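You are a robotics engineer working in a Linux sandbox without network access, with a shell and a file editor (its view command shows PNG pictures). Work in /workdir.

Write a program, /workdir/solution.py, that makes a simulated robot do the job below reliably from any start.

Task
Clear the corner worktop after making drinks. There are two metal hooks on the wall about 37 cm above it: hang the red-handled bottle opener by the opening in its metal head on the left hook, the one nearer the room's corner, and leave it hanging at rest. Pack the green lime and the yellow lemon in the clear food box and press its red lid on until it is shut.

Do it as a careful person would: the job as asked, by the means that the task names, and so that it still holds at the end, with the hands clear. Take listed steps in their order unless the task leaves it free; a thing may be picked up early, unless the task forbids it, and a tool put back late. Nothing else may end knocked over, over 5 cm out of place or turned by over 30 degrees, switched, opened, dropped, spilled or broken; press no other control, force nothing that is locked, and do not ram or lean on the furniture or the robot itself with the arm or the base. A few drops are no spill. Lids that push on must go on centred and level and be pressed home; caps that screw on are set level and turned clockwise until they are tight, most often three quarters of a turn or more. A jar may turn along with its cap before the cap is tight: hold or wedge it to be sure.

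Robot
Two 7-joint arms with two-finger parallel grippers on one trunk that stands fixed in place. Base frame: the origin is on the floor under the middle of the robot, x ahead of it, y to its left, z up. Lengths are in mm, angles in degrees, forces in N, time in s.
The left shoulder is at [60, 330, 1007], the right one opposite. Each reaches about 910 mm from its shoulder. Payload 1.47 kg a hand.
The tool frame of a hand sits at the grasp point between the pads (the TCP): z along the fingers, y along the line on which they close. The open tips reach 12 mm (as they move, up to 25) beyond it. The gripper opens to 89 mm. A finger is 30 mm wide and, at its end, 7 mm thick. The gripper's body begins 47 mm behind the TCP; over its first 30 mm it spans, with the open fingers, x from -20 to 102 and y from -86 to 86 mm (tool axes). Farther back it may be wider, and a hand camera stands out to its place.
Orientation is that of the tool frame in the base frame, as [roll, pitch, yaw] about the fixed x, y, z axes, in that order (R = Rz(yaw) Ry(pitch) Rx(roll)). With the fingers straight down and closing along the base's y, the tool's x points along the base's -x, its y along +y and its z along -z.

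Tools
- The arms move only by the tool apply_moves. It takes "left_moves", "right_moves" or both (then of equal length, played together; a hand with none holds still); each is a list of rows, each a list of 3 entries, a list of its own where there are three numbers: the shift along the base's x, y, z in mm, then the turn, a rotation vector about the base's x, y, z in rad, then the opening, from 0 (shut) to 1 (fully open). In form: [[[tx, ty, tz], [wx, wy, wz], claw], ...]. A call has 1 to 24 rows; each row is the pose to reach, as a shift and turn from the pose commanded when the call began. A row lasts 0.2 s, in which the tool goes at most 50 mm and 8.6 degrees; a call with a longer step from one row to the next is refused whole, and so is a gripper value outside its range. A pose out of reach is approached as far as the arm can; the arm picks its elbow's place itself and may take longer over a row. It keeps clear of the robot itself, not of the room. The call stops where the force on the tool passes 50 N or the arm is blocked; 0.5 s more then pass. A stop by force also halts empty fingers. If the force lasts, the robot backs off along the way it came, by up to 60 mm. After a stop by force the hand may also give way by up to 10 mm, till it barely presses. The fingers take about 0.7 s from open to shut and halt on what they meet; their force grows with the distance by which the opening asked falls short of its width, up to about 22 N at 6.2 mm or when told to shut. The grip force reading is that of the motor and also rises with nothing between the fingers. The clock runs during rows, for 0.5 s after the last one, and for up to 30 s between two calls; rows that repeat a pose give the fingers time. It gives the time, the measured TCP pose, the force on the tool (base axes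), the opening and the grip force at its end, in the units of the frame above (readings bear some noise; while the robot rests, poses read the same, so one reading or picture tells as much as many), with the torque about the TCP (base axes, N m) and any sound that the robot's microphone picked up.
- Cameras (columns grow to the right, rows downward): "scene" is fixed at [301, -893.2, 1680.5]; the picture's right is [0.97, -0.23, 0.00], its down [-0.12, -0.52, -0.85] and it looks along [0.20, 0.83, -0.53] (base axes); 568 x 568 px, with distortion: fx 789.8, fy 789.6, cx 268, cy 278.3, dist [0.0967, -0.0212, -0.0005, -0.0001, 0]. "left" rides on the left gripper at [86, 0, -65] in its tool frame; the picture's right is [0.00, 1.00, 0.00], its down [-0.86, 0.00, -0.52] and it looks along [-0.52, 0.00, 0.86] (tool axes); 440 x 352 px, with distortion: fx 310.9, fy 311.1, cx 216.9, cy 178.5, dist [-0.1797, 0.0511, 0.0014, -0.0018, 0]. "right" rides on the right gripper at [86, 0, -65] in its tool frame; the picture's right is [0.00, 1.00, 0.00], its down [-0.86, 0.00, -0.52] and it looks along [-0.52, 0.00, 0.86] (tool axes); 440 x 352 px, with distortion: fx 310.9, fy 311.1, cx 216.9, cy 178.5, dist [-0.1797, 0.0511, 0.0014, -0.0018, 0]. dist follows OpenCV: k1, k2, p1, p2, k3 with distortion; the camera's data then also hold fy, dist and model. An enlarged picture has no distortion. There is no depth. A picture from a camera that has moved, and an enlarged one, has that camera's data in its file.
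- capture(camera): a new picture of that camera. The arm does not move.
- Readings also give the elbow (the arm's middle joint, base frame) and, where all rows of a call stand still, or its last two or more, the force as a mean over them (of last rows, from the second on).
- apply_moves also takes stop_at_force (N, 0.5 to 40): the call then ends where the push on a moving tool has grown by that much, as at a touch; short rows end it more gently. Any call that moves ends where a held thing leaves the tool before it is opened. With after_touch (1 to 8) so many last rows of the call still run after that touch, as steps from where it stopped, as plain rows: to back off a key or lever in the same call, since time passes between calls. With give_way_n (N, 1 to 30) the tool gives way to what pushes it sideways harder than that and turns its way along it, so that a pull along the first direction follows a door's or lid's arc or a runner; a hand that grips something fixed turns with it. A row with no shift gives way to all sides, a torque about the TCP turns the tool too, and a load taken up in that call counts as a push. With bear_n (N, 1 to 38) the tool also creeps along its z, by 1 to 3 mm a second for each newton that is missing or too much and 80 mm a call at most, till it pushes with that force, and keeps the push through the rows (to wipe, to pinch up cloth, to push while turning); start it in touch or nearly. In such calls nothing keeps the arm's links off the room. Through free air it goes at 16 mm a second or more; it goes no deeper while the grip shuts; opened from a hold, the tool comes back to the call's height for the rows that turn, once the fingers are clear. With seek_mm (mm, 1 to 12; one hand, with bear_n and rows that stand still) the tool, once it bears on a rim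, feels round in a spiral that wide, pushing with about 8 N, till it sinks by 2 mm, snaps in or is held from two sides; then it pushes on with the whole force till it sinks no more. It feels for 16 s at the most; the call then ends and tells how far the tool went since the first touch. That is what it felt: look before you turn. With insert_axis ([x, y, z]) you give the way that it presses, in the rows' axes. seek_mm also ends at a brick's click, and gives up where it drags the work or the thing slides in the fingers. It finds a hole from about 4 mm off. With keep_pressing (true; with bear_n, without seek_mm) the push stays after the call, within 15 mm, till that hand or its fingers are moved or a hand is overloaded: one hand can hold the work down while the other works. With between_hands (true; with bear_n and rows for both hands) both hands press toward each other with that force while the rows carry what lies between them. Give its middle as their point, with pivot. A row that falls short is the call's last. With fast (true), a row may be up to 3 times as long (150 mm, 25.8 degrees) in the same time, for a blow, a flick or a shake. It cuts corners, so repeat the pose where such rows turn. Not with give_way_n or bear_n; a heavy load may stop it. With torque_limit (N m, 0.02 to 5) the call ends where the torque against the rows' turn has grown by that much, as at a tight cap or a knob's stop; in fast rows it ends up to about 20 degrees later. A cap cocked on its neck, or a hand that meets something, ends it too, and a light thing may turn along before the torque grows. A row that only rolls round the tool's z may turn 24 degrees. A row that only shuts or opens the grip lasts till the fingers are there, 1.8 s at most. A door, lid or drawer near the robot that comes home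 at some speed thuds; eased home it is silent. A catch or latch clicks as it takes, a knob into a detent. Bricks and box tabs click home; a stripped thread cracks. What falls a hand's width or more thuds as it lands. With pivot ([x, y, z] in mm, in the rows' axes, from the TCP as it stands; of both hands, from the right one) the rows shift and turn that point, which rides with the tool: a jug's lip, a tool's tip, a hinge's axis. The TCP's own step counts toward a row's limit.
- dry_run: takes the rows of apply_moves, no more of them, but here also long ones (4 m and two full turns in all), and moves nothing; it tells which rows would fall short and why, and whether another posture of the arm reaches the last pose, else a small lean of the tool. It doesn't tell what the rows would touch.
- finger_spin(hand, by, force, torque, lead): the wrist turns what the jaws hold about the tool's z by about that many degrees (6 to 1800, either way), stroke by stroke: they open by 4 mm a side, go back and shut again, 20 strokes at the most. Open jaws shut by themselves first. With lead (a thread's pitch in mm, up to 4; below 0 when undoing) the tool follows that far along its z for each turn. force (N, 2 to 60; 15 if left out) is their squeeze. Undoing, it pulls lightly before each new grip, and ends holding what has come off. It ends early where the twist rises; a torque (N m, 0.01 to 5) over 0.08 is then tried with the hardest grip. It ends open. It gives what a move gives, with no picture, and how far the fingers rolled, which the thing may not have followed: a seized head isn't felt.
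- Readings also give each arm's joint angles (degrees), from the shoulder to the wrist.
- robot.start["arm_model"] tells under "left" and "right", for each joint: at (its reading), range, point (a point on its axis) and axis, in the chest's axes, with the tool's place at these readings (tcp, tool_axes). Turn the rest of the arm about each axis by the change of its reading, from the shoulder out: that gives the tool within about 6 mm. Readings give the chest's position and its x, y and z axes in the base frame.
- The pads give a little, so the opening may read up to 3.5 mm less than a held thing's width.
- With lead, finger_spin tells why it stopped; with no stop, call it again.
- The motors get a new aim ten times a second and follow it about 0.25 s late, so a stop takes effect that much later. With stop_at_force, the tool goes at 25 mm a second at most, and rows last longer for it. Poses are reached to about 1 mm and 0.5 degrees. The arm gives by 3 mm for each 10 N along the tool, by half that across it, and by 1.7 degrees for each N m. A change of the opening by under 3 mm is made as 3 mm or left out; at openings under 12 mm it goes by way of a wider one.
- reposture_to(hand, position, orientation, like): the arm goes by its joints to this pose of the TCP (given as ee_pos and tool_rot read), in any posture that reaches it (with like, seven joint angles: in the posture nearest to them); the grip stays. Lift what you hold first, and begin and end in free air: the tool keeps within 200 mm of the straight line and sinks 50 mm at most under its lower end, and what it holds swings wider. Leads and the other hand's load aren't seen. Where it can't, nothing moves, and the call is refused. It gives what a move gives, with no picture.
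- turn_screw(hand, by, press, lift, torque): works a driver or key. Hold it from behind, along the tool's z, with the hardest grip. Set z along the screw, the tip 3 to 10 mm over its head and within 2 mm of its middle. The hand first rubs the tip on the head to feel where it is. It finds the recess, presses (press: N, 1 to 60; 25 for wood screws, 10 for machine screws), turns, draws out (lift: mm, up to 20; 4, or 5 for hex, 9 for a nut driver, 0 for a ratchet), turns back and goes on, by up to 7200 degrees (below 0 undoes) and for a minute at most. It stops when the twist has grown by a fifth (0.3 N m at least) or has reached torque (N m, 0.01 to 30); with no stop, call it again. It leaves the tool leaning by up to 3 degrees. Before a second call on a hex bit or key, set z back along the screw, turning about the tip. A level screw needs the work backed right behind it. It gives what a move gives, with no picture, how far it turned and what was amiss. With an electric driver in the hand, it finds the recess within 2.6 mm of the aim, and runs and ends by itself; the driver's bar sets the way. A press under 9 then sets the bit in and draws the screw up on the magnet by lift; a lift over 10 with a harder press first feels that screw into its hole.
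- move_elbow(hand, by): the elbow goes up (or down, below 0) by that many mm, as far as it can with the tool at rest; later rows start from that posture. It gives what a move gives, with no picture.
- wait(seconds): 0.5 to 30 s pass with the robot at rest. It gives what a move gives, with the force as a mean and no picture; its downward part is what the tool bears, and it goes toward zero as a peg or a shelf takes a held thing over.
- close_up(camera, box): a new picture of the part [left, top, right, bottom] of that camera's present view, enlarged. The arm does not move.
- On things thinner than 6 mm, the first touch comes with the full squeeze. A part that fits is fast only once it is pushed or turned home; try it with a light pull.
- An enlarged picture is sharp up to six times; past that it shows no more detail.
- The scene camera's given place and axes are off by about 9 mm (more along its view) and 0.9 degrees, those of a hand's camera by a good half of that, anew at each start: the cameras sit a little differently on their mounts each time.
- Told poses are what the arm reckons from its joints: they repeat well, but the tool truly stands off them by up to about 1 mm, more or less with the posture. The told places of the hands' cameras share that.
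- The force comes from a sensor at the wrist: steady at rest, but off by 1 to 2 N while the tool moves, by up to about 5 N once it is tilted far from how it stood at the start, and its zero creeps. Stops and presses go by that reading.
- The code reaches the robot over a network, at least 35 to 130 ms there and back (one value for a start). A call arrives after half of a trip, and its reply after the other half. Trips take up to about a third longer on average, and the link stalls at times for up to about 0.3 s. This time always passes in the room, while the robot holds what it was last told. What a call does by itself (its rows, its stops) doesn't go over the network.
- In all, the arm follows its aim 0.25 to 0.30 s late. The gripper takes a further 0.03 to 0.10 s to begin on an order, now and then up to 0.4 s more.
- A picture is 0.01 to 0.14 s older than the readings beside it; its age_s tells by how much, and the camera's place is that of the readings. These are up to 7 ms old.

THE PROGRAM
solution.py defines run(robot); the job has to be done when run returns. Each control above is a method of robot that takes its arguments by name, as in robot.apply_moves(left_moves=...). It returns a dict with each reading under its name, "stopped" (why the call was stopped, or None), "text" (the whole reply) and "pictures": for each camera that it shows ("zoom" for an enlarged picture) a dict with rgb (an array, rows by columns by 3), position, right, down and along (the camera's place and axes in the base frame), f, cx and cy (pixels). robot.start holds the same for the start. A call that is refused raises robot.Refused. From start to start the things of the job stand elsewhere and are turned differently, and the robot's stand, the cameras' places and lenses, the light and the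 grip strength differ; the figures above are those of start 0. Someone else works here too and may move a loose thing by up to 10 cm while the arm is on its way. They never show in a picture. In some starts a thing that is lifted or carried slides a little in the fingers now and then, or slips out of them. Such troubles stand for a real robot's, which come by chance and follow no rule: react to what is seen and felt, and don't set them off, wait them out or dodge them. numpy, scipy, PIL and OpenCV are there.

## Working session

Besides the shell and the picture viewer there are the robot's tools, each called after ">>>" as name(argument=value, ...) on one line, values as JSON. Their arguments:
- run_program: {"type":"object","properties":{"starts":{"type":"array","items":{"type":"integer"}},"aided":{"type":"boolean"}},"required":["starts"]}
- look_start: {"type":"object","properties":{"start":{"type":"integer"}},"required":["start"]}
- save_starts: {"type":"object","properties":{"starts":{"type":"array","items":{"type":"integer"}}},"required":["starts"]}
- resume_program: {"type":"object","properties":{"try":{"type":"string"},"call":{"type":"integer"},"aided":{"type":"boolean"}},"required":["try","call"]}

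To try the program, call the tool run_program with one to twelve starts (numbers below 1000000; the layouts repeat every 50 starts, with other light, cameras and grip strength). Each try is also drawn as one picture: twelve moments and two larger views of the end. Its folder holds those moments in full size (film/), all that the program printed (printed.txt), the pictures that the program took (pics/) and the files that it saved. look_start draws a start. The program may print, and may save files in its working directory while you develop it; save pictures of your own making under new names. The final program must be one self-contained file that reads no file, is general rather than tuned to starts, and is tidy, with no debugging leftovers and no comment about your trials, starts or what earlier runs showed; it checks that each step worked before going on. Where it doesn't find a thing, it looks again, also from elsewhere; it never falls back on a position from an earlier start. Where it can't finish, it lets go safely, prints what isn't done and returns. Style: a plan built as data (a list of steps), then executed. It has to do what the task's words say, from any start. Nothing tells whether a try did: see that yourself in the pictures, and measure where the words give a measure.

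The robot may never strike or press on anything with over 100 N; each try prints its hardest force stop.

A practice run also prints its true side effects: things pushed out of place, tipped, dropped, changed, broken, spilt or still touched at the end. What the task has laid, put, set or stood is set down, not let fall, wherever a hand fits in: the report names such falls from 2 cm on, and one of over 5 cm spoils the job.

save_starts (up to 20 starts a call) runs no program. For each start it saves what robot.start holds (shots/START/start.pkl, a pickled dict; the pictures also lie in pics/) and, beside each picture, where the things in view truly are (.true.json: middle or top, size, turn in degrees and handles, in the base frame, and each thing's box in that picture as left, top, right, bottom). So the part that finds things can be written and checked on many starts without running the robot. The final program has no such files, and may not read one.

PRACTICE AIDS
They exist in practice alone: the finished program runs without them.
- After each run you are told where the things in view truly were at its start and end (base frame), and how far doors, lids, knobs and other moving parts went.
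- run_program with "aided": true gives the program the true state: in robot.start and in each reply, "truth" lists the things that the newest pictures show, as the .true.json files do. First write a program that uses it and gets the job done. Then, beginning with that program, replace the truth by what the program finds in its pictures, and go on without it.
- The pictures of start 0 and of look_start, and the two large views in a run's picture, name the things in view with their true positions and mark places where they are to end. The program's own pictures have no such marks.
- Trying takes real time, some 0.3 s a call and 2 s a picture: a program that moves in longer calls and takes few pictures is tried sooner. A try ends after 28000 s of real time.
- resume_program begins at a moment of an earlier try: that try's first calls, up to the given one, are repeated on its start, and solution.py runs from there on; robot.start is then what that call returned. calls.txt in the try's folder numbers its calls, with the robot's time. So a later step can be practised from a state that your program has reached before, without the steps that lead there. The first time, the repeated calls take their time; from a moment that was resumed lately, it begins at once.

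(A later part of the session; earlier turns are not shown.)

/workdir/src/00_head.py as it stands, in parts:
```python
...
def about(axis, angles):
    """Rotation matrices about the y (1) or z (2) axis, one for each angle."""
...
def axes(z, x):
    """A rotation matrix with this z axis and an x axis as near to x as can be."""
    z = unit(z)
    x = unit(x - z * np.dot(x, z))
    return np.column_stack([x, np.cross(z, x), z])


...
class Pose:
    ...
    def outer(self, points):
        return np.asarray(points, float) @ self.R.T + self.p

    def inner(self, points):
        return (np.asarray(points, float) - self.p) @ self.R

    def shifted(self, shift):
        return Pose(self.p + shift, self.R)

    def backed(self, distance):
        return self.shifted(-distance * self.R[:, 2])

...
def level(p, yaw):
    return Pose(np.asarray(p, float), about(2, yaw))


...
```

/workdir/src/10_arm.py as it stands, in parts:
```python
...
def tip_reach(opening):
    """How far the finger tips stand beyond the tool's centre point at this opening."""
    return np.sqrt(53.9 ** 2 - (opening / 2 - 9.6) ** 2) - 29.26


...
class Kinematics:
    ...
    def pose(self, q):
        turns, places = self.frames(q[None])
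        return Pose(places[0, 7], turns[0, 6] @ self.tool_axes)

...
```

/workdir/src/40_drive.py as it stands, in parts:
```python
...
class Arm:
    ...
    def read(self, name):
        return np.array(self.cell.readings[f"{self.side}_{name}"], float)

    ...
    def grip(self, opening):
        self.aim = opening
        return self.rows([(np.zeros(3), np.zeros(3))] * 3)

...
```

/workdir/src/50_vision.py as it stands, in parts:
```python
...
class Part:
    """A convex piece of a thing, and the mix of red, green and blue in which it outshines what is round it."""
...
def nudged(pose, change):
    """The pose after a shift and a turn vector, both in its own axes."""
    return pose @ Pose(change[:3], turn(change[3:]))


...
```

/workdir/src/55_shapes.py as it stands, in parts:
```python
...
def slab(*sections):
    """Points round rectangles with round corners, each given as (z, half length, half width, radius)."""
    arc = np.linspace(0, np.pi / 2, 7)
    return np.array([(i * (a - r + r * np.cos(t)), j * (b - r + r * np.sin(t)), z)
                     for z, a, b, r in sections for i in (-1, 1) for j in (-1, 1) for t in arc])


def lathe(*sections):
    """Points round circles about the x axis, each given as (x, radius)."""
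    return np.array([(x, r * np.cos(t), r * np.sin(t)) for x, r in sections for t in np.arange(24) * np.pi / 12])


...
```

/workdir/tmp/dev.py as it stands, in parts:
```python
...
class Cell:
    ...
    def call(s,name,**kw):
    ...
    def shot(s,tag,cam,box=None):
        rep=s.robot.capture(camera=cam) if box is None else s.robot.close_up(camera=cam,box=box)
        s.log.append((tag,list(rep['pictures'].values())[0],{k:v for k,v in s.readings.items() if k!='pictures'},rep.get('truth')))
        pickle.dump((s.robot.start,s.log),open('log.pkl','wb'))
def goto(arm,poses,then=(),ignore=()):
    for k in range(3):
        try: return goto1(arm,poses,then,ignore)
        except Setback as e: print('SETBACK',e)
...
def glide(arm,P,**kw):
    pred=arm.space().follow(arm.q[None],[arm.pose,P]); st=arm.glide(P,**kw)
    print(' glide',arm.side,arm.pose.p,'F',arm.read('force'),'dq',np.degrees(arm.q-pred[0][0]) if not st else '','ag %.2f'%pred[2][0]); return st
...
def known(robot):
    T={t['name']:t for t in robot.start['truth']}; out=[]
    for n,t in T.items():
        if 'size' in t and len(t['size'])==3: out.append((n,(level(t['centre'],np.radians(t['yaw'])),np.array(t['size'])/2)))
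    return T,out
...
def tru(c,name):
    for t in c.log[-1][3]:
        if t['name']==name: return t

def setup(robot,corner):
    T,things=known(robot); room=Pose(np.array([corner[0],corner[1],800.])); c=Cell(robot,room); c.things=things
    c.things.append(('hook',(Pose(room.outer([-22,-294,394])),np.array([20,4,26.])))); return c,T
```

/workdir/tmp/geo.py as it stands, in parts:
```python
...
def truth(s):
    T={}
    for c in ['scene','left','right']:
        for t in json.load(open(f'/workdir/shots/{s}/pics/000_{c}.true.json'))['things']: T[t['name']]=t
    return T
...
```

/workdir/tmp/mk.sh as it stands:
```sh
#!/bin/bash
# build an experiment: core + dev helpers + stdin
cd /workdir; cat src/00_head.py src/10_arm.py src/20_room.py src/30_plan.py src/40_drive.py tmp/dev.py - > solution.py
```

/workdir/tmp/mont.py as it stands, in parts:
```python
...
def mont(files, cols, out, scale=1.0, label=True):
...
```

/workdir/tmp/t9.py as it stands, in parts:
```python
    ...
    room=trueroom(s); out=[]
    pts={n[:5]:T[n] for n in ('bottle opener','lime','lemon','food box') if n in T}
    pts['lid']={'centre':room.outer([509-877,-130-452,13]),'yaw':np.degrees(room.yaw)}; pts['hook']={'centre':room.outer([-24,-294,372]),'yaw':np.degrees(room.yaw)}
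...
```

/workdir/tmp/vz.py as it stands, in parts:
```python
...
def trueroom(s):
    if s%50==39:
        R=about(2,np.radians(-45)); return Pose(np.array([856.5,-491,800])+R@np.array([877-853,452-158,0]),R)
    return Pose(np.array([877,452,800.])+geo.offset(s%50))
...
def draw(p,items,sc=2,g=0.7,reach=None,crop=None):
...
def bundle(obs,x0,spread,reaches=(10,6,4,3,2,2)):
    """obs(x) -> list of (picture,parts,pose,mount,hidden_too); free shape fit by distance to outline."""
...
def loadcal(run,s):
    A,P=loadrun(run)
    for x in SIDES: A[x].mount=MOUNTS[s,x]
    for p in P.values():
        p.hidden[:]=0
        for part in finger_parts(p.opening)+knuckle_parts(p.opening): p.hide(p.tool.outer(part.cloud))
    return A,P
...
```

View /workdir/tmp/m1.png

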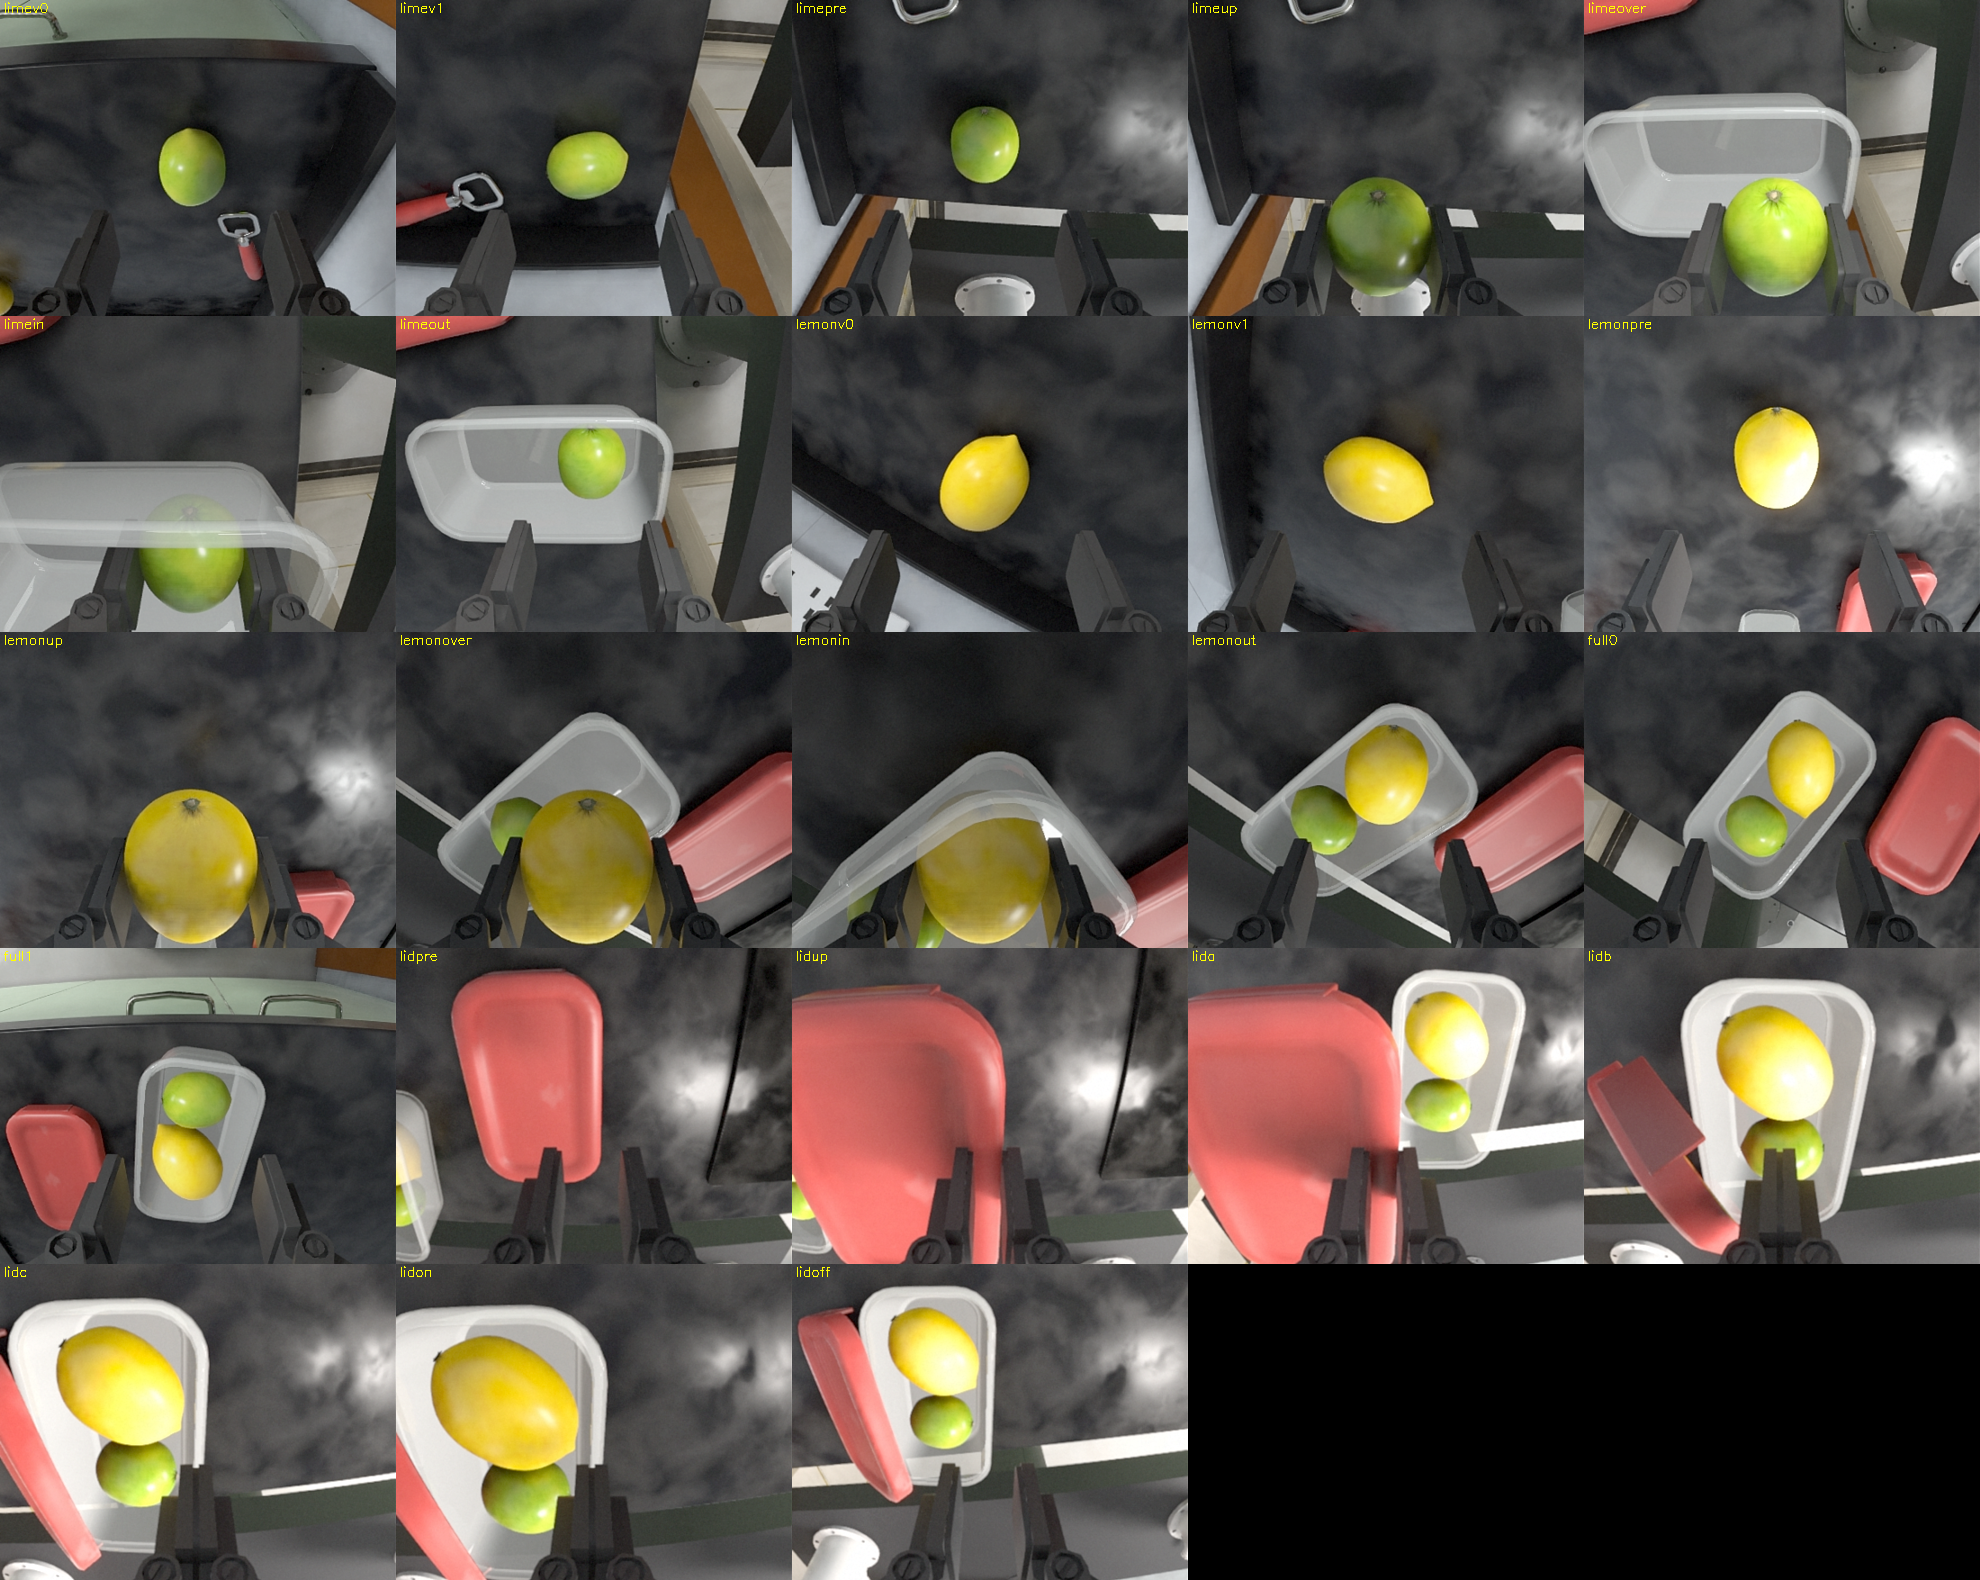

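```bash
cd /workdir/tmp && cat > c7.py <<'E'
from vz import *
ims=[]
A,P=loadcal('014',18); A2,P2=loadcal('016',18); A3,P3=loadcal('022',18)
pics=[P[t] for t in P if t.startswith('lid')]+[P2[t] for t in P2 if t.startswith('lid')]+[P3['lidpre']]
def lid(v):
    a,b,r,z0,z1,z2,i2,tx,ty,tz0,tz1=v
    return [Part(slab((z0,a,b,r),(z1,a,b,r),((z1+2*z2)/3,a-i2/3,b-i2/3,r-i2/3),(z2,a-i2,b-i2,r-i2)),RED)]+[Part(slab((tz0,1.2,ty,.5),(tz1,1.2,ty,.5))+[s*tx,0,0],RED) for s in(-1,1)]
def obs(x): return [(p,lid(x[6:]),nudged(Pose(np.array([459,-80,813.])),x[:6]),p.arm.mount,False) for p in pics]+[(P3['lidup'],lid(x[6:17]),P3['lidup'].tool@nudged(H,x[17:23]),P3['lidup'].arm.mount,False)][:0]
x=bundle(obs,[0,0,0,0,-.0576,0,84,48.5,28,-4,4,8.5,4,84,24,-8,4],[1,1,.1,.01,.01,.01,2,2,3,3,3,2,2,2,3,3,3]); print('lid',x[:3],np.degrees(x[3:6]),x[6:])
ims+=[draw(p,[(parts,pose)],1.5) for p,parts,pose,_,_ in [obs(x)[i] for i in (1,5,11,13,15,18)]]
for name,c,yaw,xs,rs in (('lime',[370,373,823],5,[-29,-26,-20,-10,0,10,20,26,29],[3,9,17,22,23.5,22,17,10,3]),('lemon',[671,39,828],-2,[-42,-35,-26,-13,0,13,26,35,41],[2,9,18,26,28.5,27.5,21,12,3])):
    def obs(x):
        xx=np.array(xs,float); xx[0]=x[5]; xx[-1]=x[6]
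        return [(P3[name+t],[Part(lathe(*zip(xx,x[7:])),CITRUS)],level(x[:3],x[3])@Pose(np.zeros(3),about(1,x[4])),P3[name+t].arm.mount,False) for t in ('v0','v1','pre')]
    x=bundle(obs,c+[np.radians(yaw),0,xs[0],xs[-1]]+rs,[.1,1,1,.02,.02,1,1]+[2]*9); print(name,x[:3],np.degrees(x[3:5]),x[5:7],x[7:])
    ims+=[draw(p,[(parts,pose)],3,crop=(660,528)) for p,parts,pose,_,_ in obs(x)]
mont(ims,4,'m1.png',0.7)
E
time python c7.py
```

```text
Traceback (most recent call last):
  File "/workdir/tmp/c7.py", line 9, in <module>
    x=bundle(obs,[0,0,0,0,-.0576,0,84,48.5,28,-4,4,8.5,4,84,24,-8,4],[1,1,.1,.01,.01,.01,2,2,3,3,3,2,2,2,3,3,3]); print('lid',x[:3],np.degrees(x[3:6]),x[6:])
  File "/workdir/tmp/vz.py", line 35, in bundle
    for p,parts,pose,mount,h in obs(x0+x):
                                ~~~^^^^^^
  File "/workdir/tmp/c7.py", line 8, in obs
    def obs(x): return [(p,lid(x[6:]),nudged(Pose(np.array([459,-80,813.])),x[:6]),p.arm.mount,False) for p in pics]+[(P3['lidup'],lid(x[6:17]),P3['lidup'].tool@nudged(H,x[17:23]),P3['lidup'].arm.mount,False)][:0]
                                                                                                                                                                        ^
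NameError: name 'H' is not defined

real	0m1.166s
user	0m1.037s
sys	0m0.178s
```

View /workdir/tmp/m1.png

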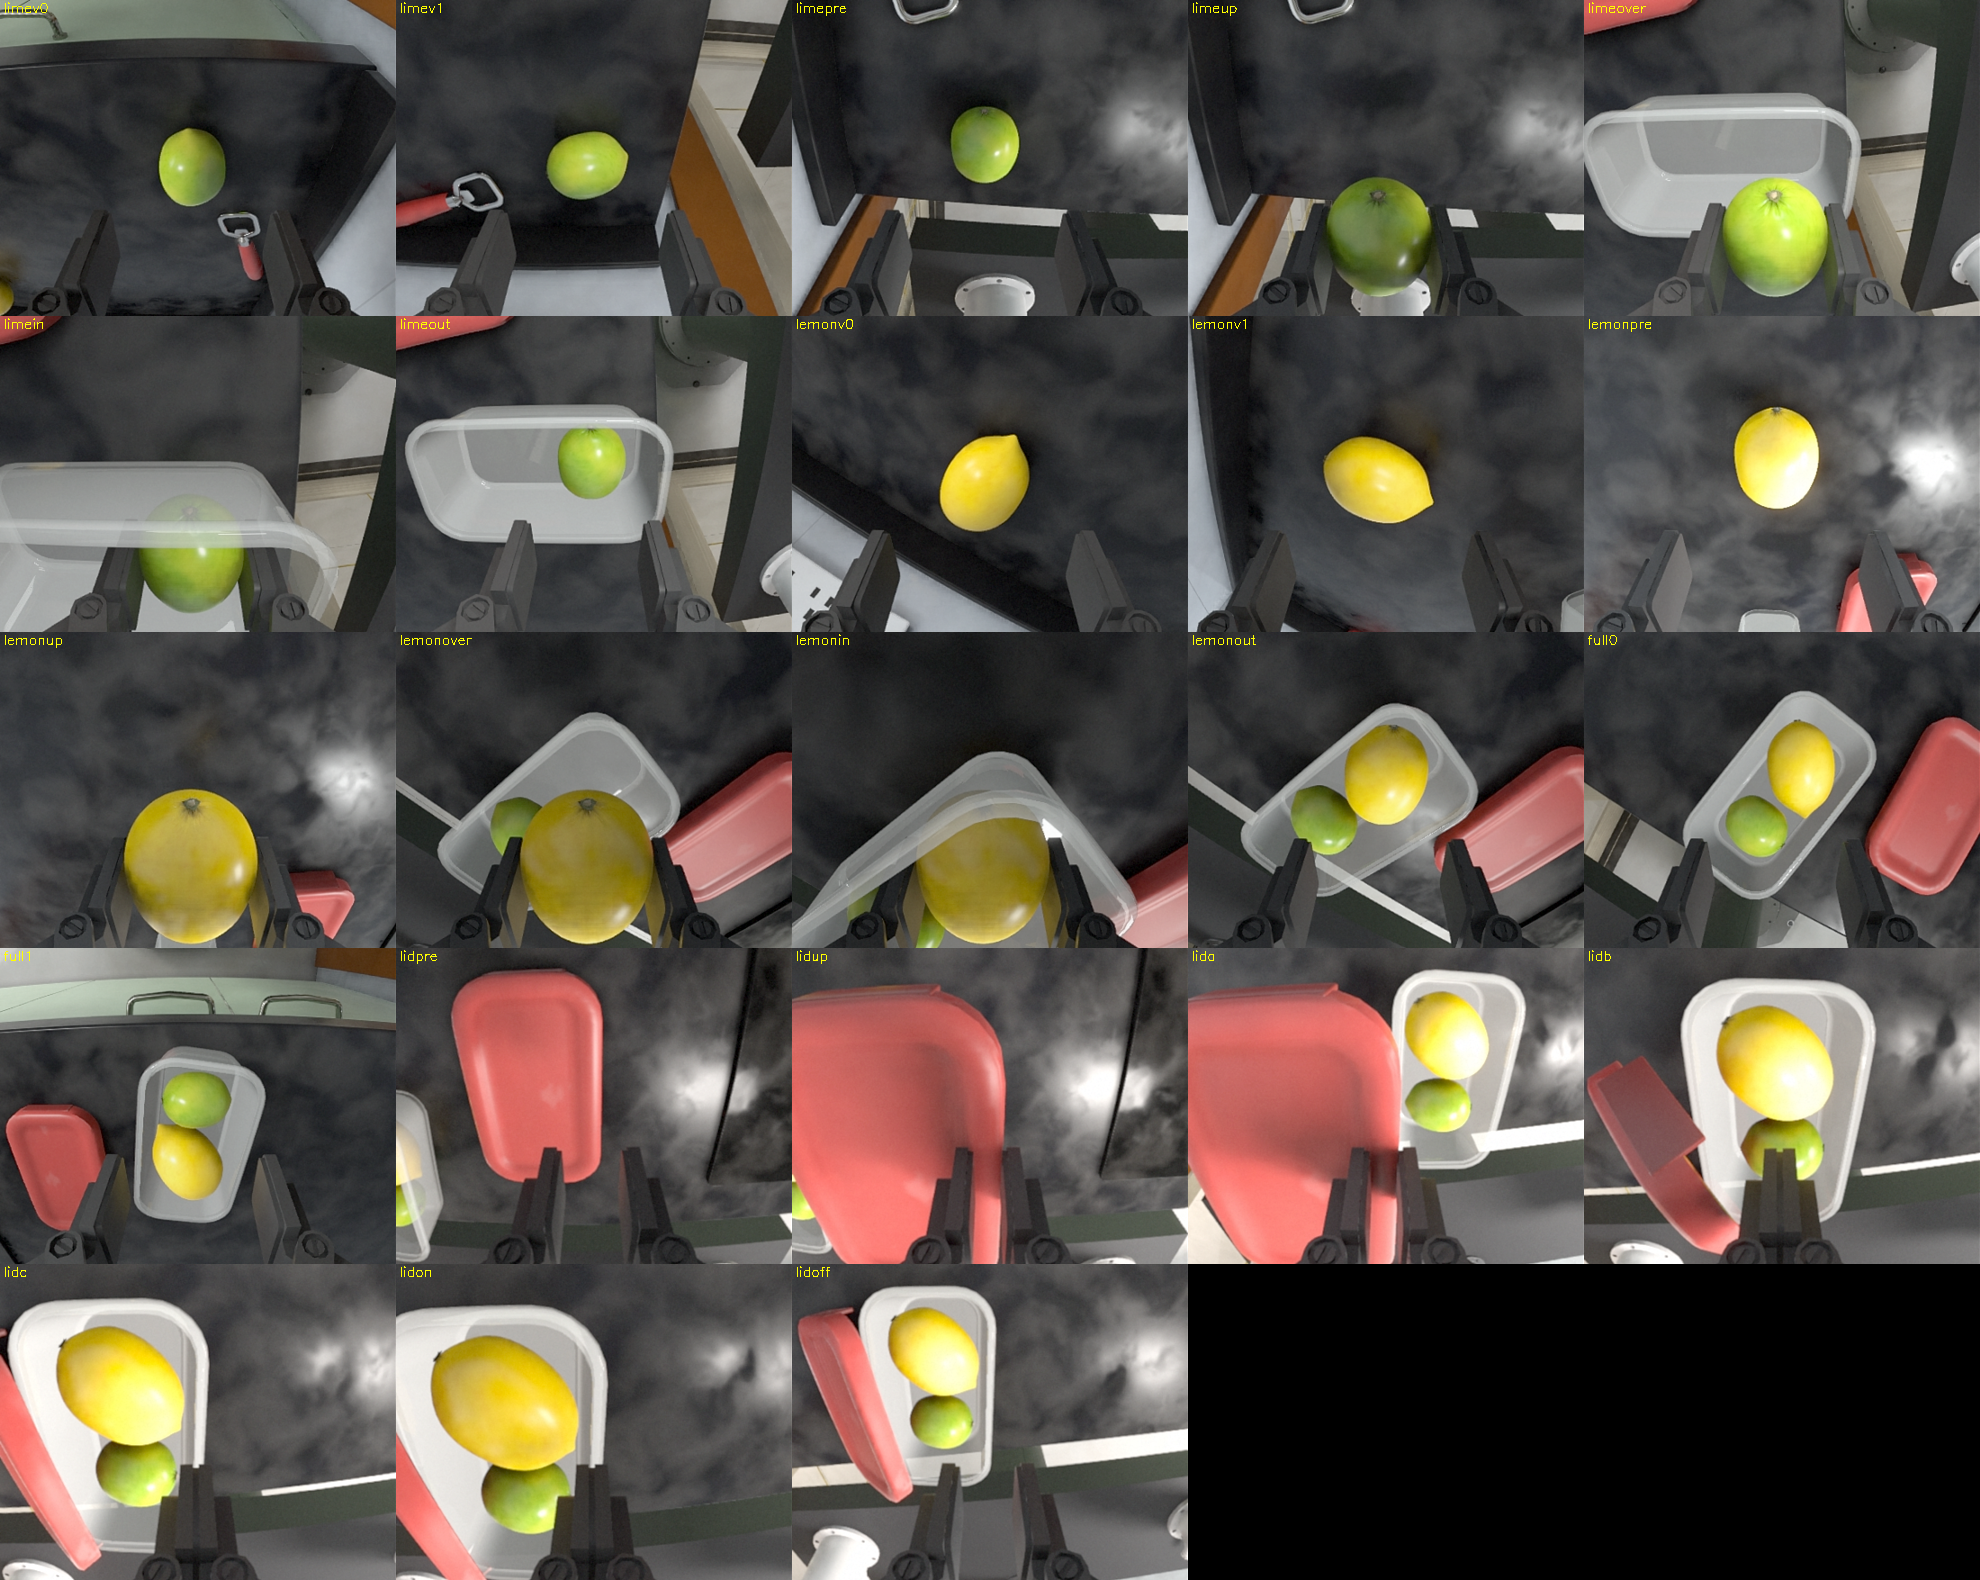

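```bash
cd /workdir/tmp && sed -i "s/+\[(P3\['lidup'\].*\[:0\]//" c7.py && time python c7.py
```

```text
median miss [0.26 0.27 0.27 0.88 0.27 0.36 0.86 0.58 0.17 0.33 0.15 0.39 0.22 0.31 1.31 1.04 1.11 1.07 0.52]
lid [-0.15 -1.25 -0.  ] [-0.39 -3.45  0.12] [83.41 48.26 29.13 -7.87  8.78  8.5   4.   82.76 24.77 -7.65  1.98]
median miss [0.41 0.57 0.3 ]
lime [370.03 372.91 820.73] [ 5.17 -2.04] [-28.62  29.44] [ 2.86  8.85 16.76 22.46 24.19 23.99 19.48 11.67  3.77]
median miss [0.51 0.63 0.37]
lemon [671.02  39.45 827.  ] [-2.47 -2.98] [-42.74  41.73] [ 3.54  9.   19.83 26.29 28.51 28.6  25.7  15.7   3.23]
real	0m19.340s
user	0m18.703s
sys	0m0.251s
```

View /workdir/tmp/m1.png

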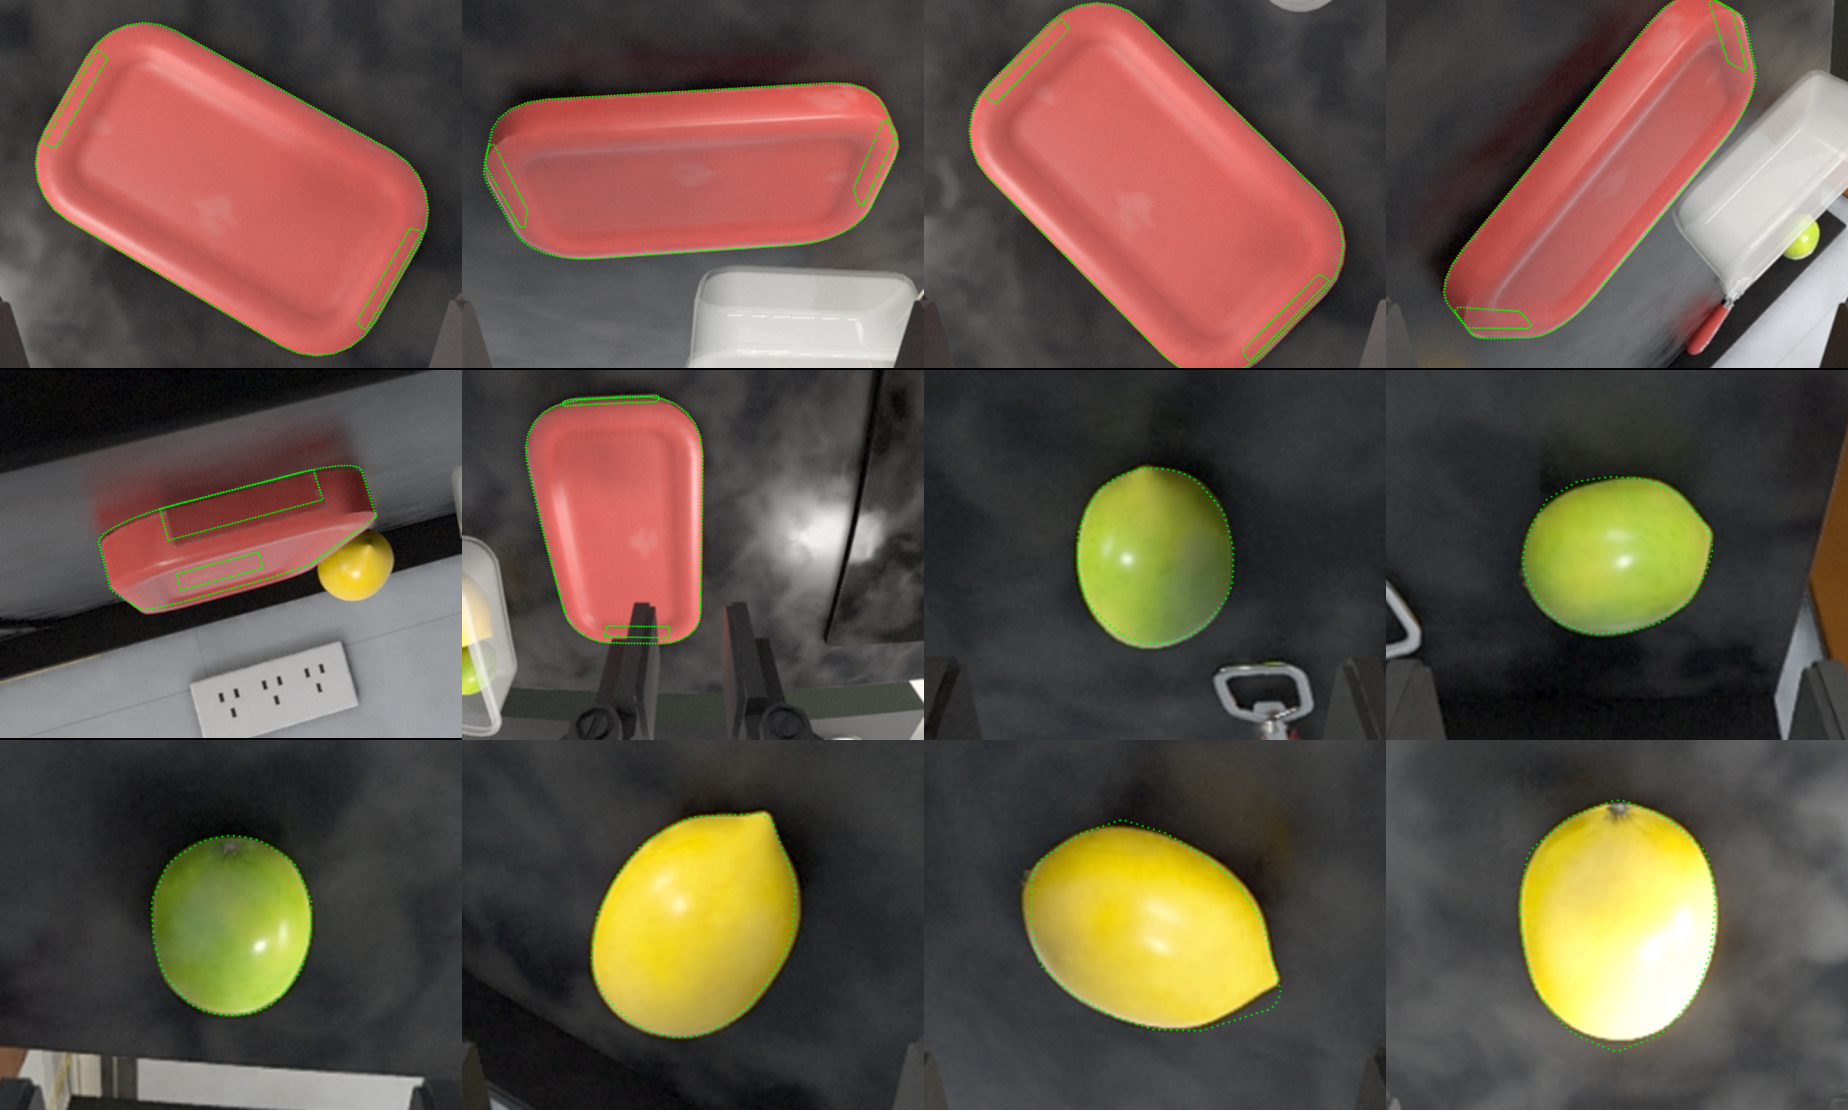

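```bash
cd /workdir/tmp && python - <<'E'
from vz import *
tab={}
for s in range(50):
    T=geo.truth(s); r=trueroom(s); tab[s]=({n:T[n]['centre'] for n in ('food box','lime','lemon','bottle opener') if n in T},r.p.round(1).tolist(),round(float(r.yaw),4))
s=open('dev.py').read(); s=s[:s.index('def setup')]+'LAYOUTS='+repr(tab)+'''
def true_room(robot):
    T={t['name']:t for t in robot.start['truth']}
    k=min(LAYOUTS,key=lambda k:np.median([np.linalg.norm(np.subtract(v,T[n]['centre'])) for n,v in LAYOUTS[k][0].items() if n in T]))
    return level(*LAYOUTS[k][1:])
def setup(robot):
    T,things=known(robot); room=true_room(robot); c=Cell(robot,room); c.things=things
    c.things.append(('hook',(Pose(room.outer([-22,-294,394])),np.array([20,4,26.])))); return c,T
'''
open('dev.py','w').write(s)
E
cd ..; tmp/mk.sh <<'E'
def run(robot):
    c,T=setup(robot); a=c.arms['right']; L=Pose(c.room.outer([-368,-582,13]),about(1,np.radians(-3.3))); c.things=[]
    for mode in ('spread','pinch'):
        a.grip(24 if mode=='pinch' else 48)
        Gs=[L@Pose(np.array([12*s,-42.5,29.5] if mode=='pinch' else [0,0,27.]),axes(-Z,s*X)) for s in (1,)]
        G=goto(a,[G.backed(60) for G in Gs],[lambda p:p.backed(-60)],['lid']).backed(-60); a.glide(G.backed(10)); a.glide(G.backed(-6),step=2,stop_at_force=1.5); print('tip',L.inner(a.pose.p)-[0,0,tip_reach(a.read('width'))])
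        a.grip(0 if mode=='pinch' else 70); c.call('wait',seconds=0.5); print(mode,a.read('width'),a.read('gripper_force'),a.read('force')); G=a.pose
        for k in range(6):
            st=a.glide(G.shifted(100*Z)) or a.glide(Pose(G.p+[-30,-60,60],about(2,0.4)@G.R)) or a.glide(G.shifted(40*Z))
            c.shot(f'{mode}{k}','right'); t=tru(c,'lid'); print(k,c.readings['t'],a.read('width'),a.pose.inner(t['centre']),t['tilt'],t['yaw'],a.read('force'))
            if st: break
        a.glide(G.backed(-3),step=3,stop_at_force=1.5); a.grip(48 if mode=='spread' else 24); a.glide(G.backed(90)); c.shot(mode+'end','right'); t=tru(c,'lid'); print(t); L=Pose(np.array(t['centre']),about(2,np.radians(t['yaw']))@about(1,np.radians(-t['tilt'])))
E
```

```text
(no output)
```

>>> run_program(starts=[18,10,7,24], aided=true)

```text
start 18: the program ran to its end; ended at 79 s after 58 calls; force stops 0; side effects: none; picture: runs/023_start18/film.png
truly, at the start (base frame, mm): bottle opener middle [518.0, 436.0, 812.0], turned -162.0 degrees; left corner hook top [803.0, 208.0, 1172.0], turned -90.0 degrees; lime middle [370.0, 373.0, 823.0], turned 5.0 degrees; food box middle [386.0, 63.0, 830.0], turned 173.0 degrees; lemon middle [671.0, 39.0, 828.0], turned -2.0 degrees
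truly, at the end (base frame, mm): bottle opener middle [518.0, 436.0, 812.0], turned -162.0 degrees; left corner hook top [803.0, 208.0, 1172.0], turned -90.0 degrees; lime middle [370.0, 373.0, 823.0], turned 5.0 degrees; food box middle [386.0, 67.0, 830.0], turned 176.0 degrees; lemon middle [671.0, 39.0, 828.0], turned -2.0 degrees; lid middle [453.0, -32.0, 813.0], turned -2.0 degrees; light switch middle [405.0, 490.0, 1236.0], turned to 6.0 degrees (shut -6.0, open 6.0); left pan support middle [595.0, -412.0, 835.0], turned 0.0 degrees
truly, parts that move: right pan cupboard door turns from 0 (shut) to 100 (open) degrees: 0 at the start, 0 to 0 on the way, 0 at the end; light switch turns from -6 (shut) to 6 (open) degrees: 6 at the start, 6 to 6 on the way, 6 at the end
right t 11.9 cost 0.32 [454.3 -80.3 899.6] [ 28.4   2.4   4.7 126.5  -2.5  48.6  34.8]
  ! apply_moves 14.9 stopped in row 7 (right hand): the force on the tool changed by as much as was asked; the commanded pose now lies on the row's line, as far along as the tool got {}
tip [-0.7  0.3  5.7]
spread 70.4 0.1 [-0.1  0.  -0.1]
0 22.3 70.4 [ -0.2 -12.4  67.2] 3 1.0 [ 0.1 -0.2 -0.1]
1 26.8 70.4 [ -0.7 -11.9  66.7] 3 1.0 [ 0.   0.  -0.3]
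2 31.2 70.4 [ -1.  -11.9  67.6] 3 1.0 [ 0.   0.  -0.1]
3 35.9 70.4 [ -0.8 -12.4  67.5] 3 1.0 [ 0.2  0.1 -0.2]
4 40.4 70.4 [  0.3 -12.3  67.4] 3 1.0 [ 0.3 -0.1 -0.2]
5 45.4 70.4 [ -0.6 -12.8  68.2] 3 1.0 [ 0.4 -0.4 -0.2]
  ! apply_moves 49.4 stopped in row 15 (right hand): the force on the tool changed by as much as was asked; the commanded pose now lies on the row's line, as far along as the tool got {}
{'name': 'lid', 'centre': [462.0, -60.0, 813.0], 'size': [170.0, 98.0, 17.0], 'yaw': 1.0, 'tilt': 3, 'foot_top_z': [800.0, 827.0]}
right t 55.4 cost 0.03 [ 470.3 -102.4  902.8] [ 24.7   2.5   5.  125.8  -2.4  49.1  30.3]
  ! apply_moves 58.5 stopped in row 7 (right hand): the force on the tool changed by as much as was asked; the commanded pose now lies on the row's line, as far along as the tool got {}
tip [ 12.2 -42.4   5.4]
pinch 12.0 26.7 [0.4 0.  0.1]
0 65.8 12.0 [-12.7 -43.4  29.4] 3 1.0 [ 0.1 -0.1 -0.3]
  ! apply_moves 67.2 stopped in row 3 (right hand): the held thing left the tool; the commanded pose is now the measured one {}
1 67.2 0.0 [-25.2 -60.6 127.1] 2 -6.0 [ 0.1  0.1 -0.3]
{'name': 'lid', 'centre': [453.0, -32.0, 813.0], 'size': [170.0, 98.0, 17.0], 'yaw': -2.0, 'tilt': 3, 'foot_top_z': [800.0, 827.0]}

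start 10: the program ran to its end; ended at 92 s after 67 calls; force stops 0; side effects: none; picture: runs/023_start10/film.png
truly, at the start (base frame, mm): bottle opener middle [665.0, 299.0, 812.0], turned -7.0 degrees; left corner hook top [853.0, 158.0, 1172.0], turned -90.0 degrees; lime middle [421.0, 209.0, 823.0], turned 94.0 degrees; food box middle [536.0, 30.0, 830.0], turned -150.0 degrees; lemon middle [797.0, -114.0, 828.0], turned -177.0 degrees
truly, at the end (base frame, mm): bottle opener middle [665.0, 299.0, 812.0], turned -7.0 degrees; left corner hook top [853.0, 158.0, 1172.0], turned -90.0 degrees; lime middle [421.0, 209.0, 823.0], turned 94.0 degrees; food box middle [536.0, 30.0, 830.0], turned -150.0 degrees; lemon middle [797.0, -114.0, 828.0], turned -177.0 degrees; lid middle [494.0, -148.0, 813.0], turned 8.0 degrees; light switch middle [455.0, 440.0, 1236.0], turned to 6.0 degrees (shut -6.0, open 6.0); left pan support middle [645.0, -462.0, 835.0], turned 0.0 degrees
truly, parts that move: left hob knob turns from 0 (shut) to 160 (open) degrees: 0 at the start, 0 to 0 on the way, 0 at the end; right pan cupboard door turns from 0 (shut) to 100 (open) degrees: 0 at the start, 0 to 0 on the way, 0 at the end; light switch turns from -6 (shut) to 6 (open) degrees: 6 at the start, 6 to 6 on the way, 6 at the end
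right t 11.8 cost 0.34 [ 504.4 -130.7  899.9] [ 39.6   5.9 -15.3 122.5   0.6  48.8  24. ]
  ! apply_moves 15.0 stopped in row 7 (right hand): the force on the tool changed by as much as was asked; the commanded pose now lies on the row's line, as far along as the tool got {}
tip [0.1 0.4 5.5]
spread 69.8 0.0 [ 0.  -0.2 -0.1]
0 22.9 69.8 [-1.7 -5.3 67.5] 3 0.0 [ 0.1 -0.5 -0.2]
1 27.5 69.8 [-0.2 -5.6 68.4] 3 0.0 [ 0.2  0.  -0.2]
2 31.7 69.8 [-2.1 -3.9 67.9] 3 0.0 [-0.1  0.  -0.1]
3 36.4 69.8 [-1.4 -4.1 67.4] 3 0.0 [-0.1 -0.2  0. ]
4 40.6 69.8 [-1.3 -5.4 68.1] 3 0.0 [ 0.  -0.2  0.1]
5 45.2 69.8 [-2.1 -5.  68.3] 3 0.0 [ 0.3 -0.1  0. ]
  ! apply_moves 49.1 stopped in row 15 (right hand): the force on the tool changed by as much as was asked; the commanded pose now lies on the row's line, as far along as the tool got {}
{'name': 'lid', 'centre': [511.0, -115.0, 813.0], 'size': [170.0, 98.0, 17.0], 'yaw': -1.0, 'tilt': 3, 'foot_top_z': [800.0, 827.0]}
right t 59.2 cost 0.03 [ 518.3 -157.9  903.3] [ 37.6   6.4 -17.1 121.3   1.2  50.1  21. ]
  ! apply_moves 62.5 stopped in row 7 (right hand): the force on the tool changed by as much as was asked; the commanded pose now lies on the row's line, as far along as the tool got {}
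tip [ 12.  -42.3   5.6]
pinch 11.9 20.2 [-0.4 -0.3  0.6]
0 69.7 11.9 [-11.4 -42.7  29.3] 3 -1.0 [-0.1  0.2 -0.3]
1 74.2 11.9 [-11.1 -43.4  30.2] 4 -1.0 [-0.4 -0.4 -0.1]
2 78.7 11.9 [-12.1 -43.2  30. ] 3 -1.0 [-0.1 -0.1 -0.1]
  ! apply_moves 81.6 stopped in row 5 (right hand): the held thing left the tool; the commanded pose is now the measured one {}
3 81.6 0.0 [ 11.9 -52.8  95.2] 3 8.0 [-0.5 -0.2  0. ]
  ! apply_moves 89.3 stopped in row 7 (right hand): the force on the tool changed by as much as was asked; the commanded pose now lies on the row's line, as far along as the tool got {}
{'name': 'lid', 'centre': [494.0, -148.0, 813.0], 'size': [170.0, 98.0, 17.0], 'yaw': 8.0, 'tilt': 3, 'foot_top_z': [800.0, 827.0]}

start 7: the program ran to its end; ended at 91 s after 75 calls; force stops 0; side effects: none; picture: runs/023_start7/film.png
truly, at the start (base frame, mm): bottle opener middle [848.0, 226.0, 812.0], turned -63.0 degrees; left corner hook top [903.0, 158.0, 1172.0], turned -90.0 degrees; lime middle [657.0, 216.0, 823.0], turned 96.0 degrees; food box middle [485.0, 17.0, 830.0], turned 4.0 degrees; lemon middle [765.0, -81.0, 828.0], turned 178.0 degrees; light switch middle [505.0, 440.0, 1236.0], turned to 6.0 degrees (shut -6.0, open 6.0)
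truly, at the end (base frame, mm): bottle opener middle [848.0, 226.0, 812.0], turned -63.0 degrees; left corner hook top [903.0, 158.0, 1172.0], turned -90.0 degrees; lime middle [657.0, 216.0, 823.0], turned 96.0 degrees; food box middle [485.0, 17.0, 830.0], turned 4.0 degrees; lemon middle [765.0, -81.0, 828.0], turned 178.0 degrees; lid middle [560.0, -112.0, 813.0], turned 0.0 degrees; light switch middle [505.0, 440.0, 1236.0], turned to 6.0 degrees (shut -6.0, open 6.0); left pan support middle [695.0, -462.0, 835.0], turned 0.0 degrees
truly, parts that move: light switch turns from -6 (shut) to 6 (open) degrees: 6 at the start, 6 to 6 on the way, 6 at the end; right pan cupboard door turns from 0 (shut) to 100 (open) degrees: 0 at the start, 0 to 0 on the way, 0 at the end; left hob knob turns from 0 (shut) to 160 (open) degrees: 0 at the start, 0 to 0 on the way, 0 at the end
right t 11.3 cost 0.32 [ 553.7 -130.1  899.8] [ 27.7  13.7  -5.6 112.1   0.   51.1  22.5]
  ! apply_moves 14.3 stopped in row 7 (right hand): the force on the tool changed by as much as was asked; the commanded pose now lies on the row's line, as far along as the tool got {}
tip [0.3 0.4 5.3]
spread 69.7 0.1 [-0.2  0.5  0.6]
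0 21.4 69.7 [-0.8 -9.1 67.6] 3 1.0 [-0.7  0.4  0.3]
1 25.5 69.7 [-1.7 -9.9 67.9] 3 1.0 [-0.5  0.3 -0.2]
2 29.6 69.7 [-1.8 -9.1 67.4] 3 1.0 [-0.6  0.8  0.3]
3 33.9 69.7 [-1.6 -9.1 67.8] 3 1.0 [-0.2 -0.2  0.4]
4 38.4 69.7 [ -1.3 -10.1  67.3] 3 1.0 [0.  0.5 0.2]
5 43.1 69.7 [-1.2 -9.7 67.7] 3 1.0 [-0.2  0.5  0.4]
  ! apply_moves 47.1 stopped in row 15 (right hand): the force on the tool changed by as much as was asked; the commanded pose now lies on the row's line, as far along as the tool got {}
{'name': 'lid', 'centre': [560.0, -112.0, 813.0], 'size': [170.0, 98.0, 17.0], 'yaw': 0.0, 'tilt': 3, 'foot_top_z': [800.0, 827.0]}
right t 52.5 cost 0.02 [ 567.3 -153.8  903.1] [ 27.   14.6  -8.1 110.3   1.4  52.5  18.3]
  ! apply_moves 55.7 stopped in row 7 (right hand): the force on the tool changed by as much as was asked; the commanded pose now lies on the row's line, as far along as the tool got {}
tip [ 12.4 -42.5   5.6]
pinch 12.0 28.7 [-0.2  0.1  0.6]
0 62.9 12.0 [-12.1 -42.8  29.7] 4 0.0 [-0.3  0.3 -0.4]
1 67.0 12.0 [-11.9 -43.2  30. ] 3 0.0 [-0.3  0.4 -0.3]
2 71.3 12.0 [-11.5 -42.8  29.7] 4 0.0 [ 0.1  0.4 -0.4]
3 75.4 12.0 [-11.7 -42.9  30.4] 3 0.0 [-0.4  0.   0.2]
4 79.8 12.0 [-12.4 -43.5  29.6] 3 1.0 [ 0.   0.5 -0.1]
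5 84.6 12.0 [-12.4 -43.3  30.4] 3 0.0 [-0.3  0.5 -0.1]
  ! apply_moves 88.4 stopped in row 15 (right hand): the force on the tool changed by as much as was asked; the commanded pose now lies on the row's line, as far along as the tool got {}
{'name': 'lid', 'centre': [560.0, -112.0, 813.0], 'size': [170.0, 98.0, 17.0], 'yaw': 0.0, 'tilt': 3, 'foot_top_z': [800.0, 827.0]}

start 24: the program ran to its end; ended at 95 s after 75 calls; force stops 0; side effects: none; picture: runs/023_start24/film.png
truly, at the start (base frame, mm): bottle opener middle [571.0, 186.0, 812.0], turned 134.0 degrees; left corner hook top [853.0, 158.0, 1172.0], turned -90.0 degrees; lime middle [394.0, 257.0, 823.0], turned -99.0 degrees; food box middle [395.0, 42.0, 830.0], turned -88.0 degrees; lemon middle [710.0, 0.0, 828.0], turned 0.0 degrees
truly, at the end (base frame, mm): bottle opener middle [571.0, 186.0, 812.0], turned 134.0 degrees; left corner hook top [853.0, 158.0, 1172.0], turned -90.0 degrees; lime middle [394.0, 257.0, 823.0], turned -99.0 degrees; food box middle [395.0, 42.0, 830.0], turned -88.0 degrees; lemon middle [710.0, 0.0, 828.0], turned 0.0 degrees; lid middle [510.0, -111.0, 813.0], turned 0.0 degrees; left burner cap middle [645.0, -462.0, 841.0], turned 0.0 degrees; left pan support middle [645.0, -462.0, 835.0], turned 0.0 degrees
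truly, parts that move: right pan cupboard door turns from 0 (shut) to 100 (open) degrees: 0 at the start, 0 to 0 on the way, 0 at the end
right t 11.7 cost 0.31 [ 503.9 -130.5  899.8] [ 24.8   5.5   0.  122.9  -1.9  48.4  26. ]
  ! apply_moves 14.7 stopped in row 7 (right hand): the force on the tool changed by as much as was asked; the commanded pose now lies on the row's line, as far along as the tool got {}
tip [-0.1 -0.5  5.5]
spread 70.5 0.1 [0. 0. 0.]
0 22.0 70.5 [-1.9 -9.5 68.4] 3 1.0 [ 0.  -0.1 -0.4]
1 26.5 70.5 [-2.4 -9.5 68.9] 3 1.0 [-0.2  0.4 -0.3]
2 31.4 70.5 [-2.  -8.9 67.7] 3 1.0 [-0.2  0.2 -0.5]
3 35.7 70.5 [-1.7 -9.6 68.1] 3 1.0 [-0.3  0.1  0.2]
4 40.3 70.5 [-1.7 -9.3 67.8] 3 1.0 [ 0.  -0.1  0. ]
5 45.0 70.5 [-1.4 -9.2 68.3] 3 1.0 [0.4 0.2 0.2]
  ! apply_moves 49.0 stopped in row 15 (right hand): the force on the tool changed by as much as was asked; the commanded pose now lies on the row's line, as far along as the tool got {}
{'name': 'lid', 'centre': [510.0, -111.0, 813.0], 'size': [170.0, 98.0, 17.0], 'yaw': 0.0, 'tilt': 3, 'foot_top_z': [800.0, 827.0]}
right t 55.3 cost 0.02 [ 516.8 -153.3  902.8] [ 21.9   6.1  -0.3 121.4  -1.5  49.8  22.4]
  ! apply_moves 58.4 stopped in row 7 (right hand): the force on the tool changed by as much as was asked; the commanded pose now lies on the row's line, as far along as the tool got {}
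tip [ 12.4 -42.6   5.5]
pinch 11.9 28.1 [0.  0.2 0.1]
0 65.8 11.9 [-12.5 -43.1  29.9] 3 0.0 [-0.1  0.  -0.3]
1 70.5 11.9 [-12.1 -42.9  29.2] 3 0.0 [-0.2 -0.2 -0.3]
2 75.0 11.9 [-12.9 -42.6  30. ] 4 0.0 [-0.1  0.1 -0.3]
3 79.3 11.9 [-12.  -42.8  30.6] 3 0.0 [ 0.1  0.  -0.2]
4 83.6 11.9 [-12.7 -43.   29.7] 3 0.0 [-0.2  0.2  0. ]
5 87.9 11.9 [-13.1 -43.   30. ] 3 0.0 [ 0.5  0.1 -0.5]
  ! apply_moves 91.8 stopped in row 15 (right hand): the force on the tool changed by as much as was asked; the commanded pose now lies on the row's line, as far along as the tool got {}
{'name': 'lid', 'centre': [510.0, -111.0, 813.0], 'size': [170.0, 98.0, 17.0], 'yaw': 0.0, 'tilt': 3, 'foot_top_z': [800.0, 827.0]}
```

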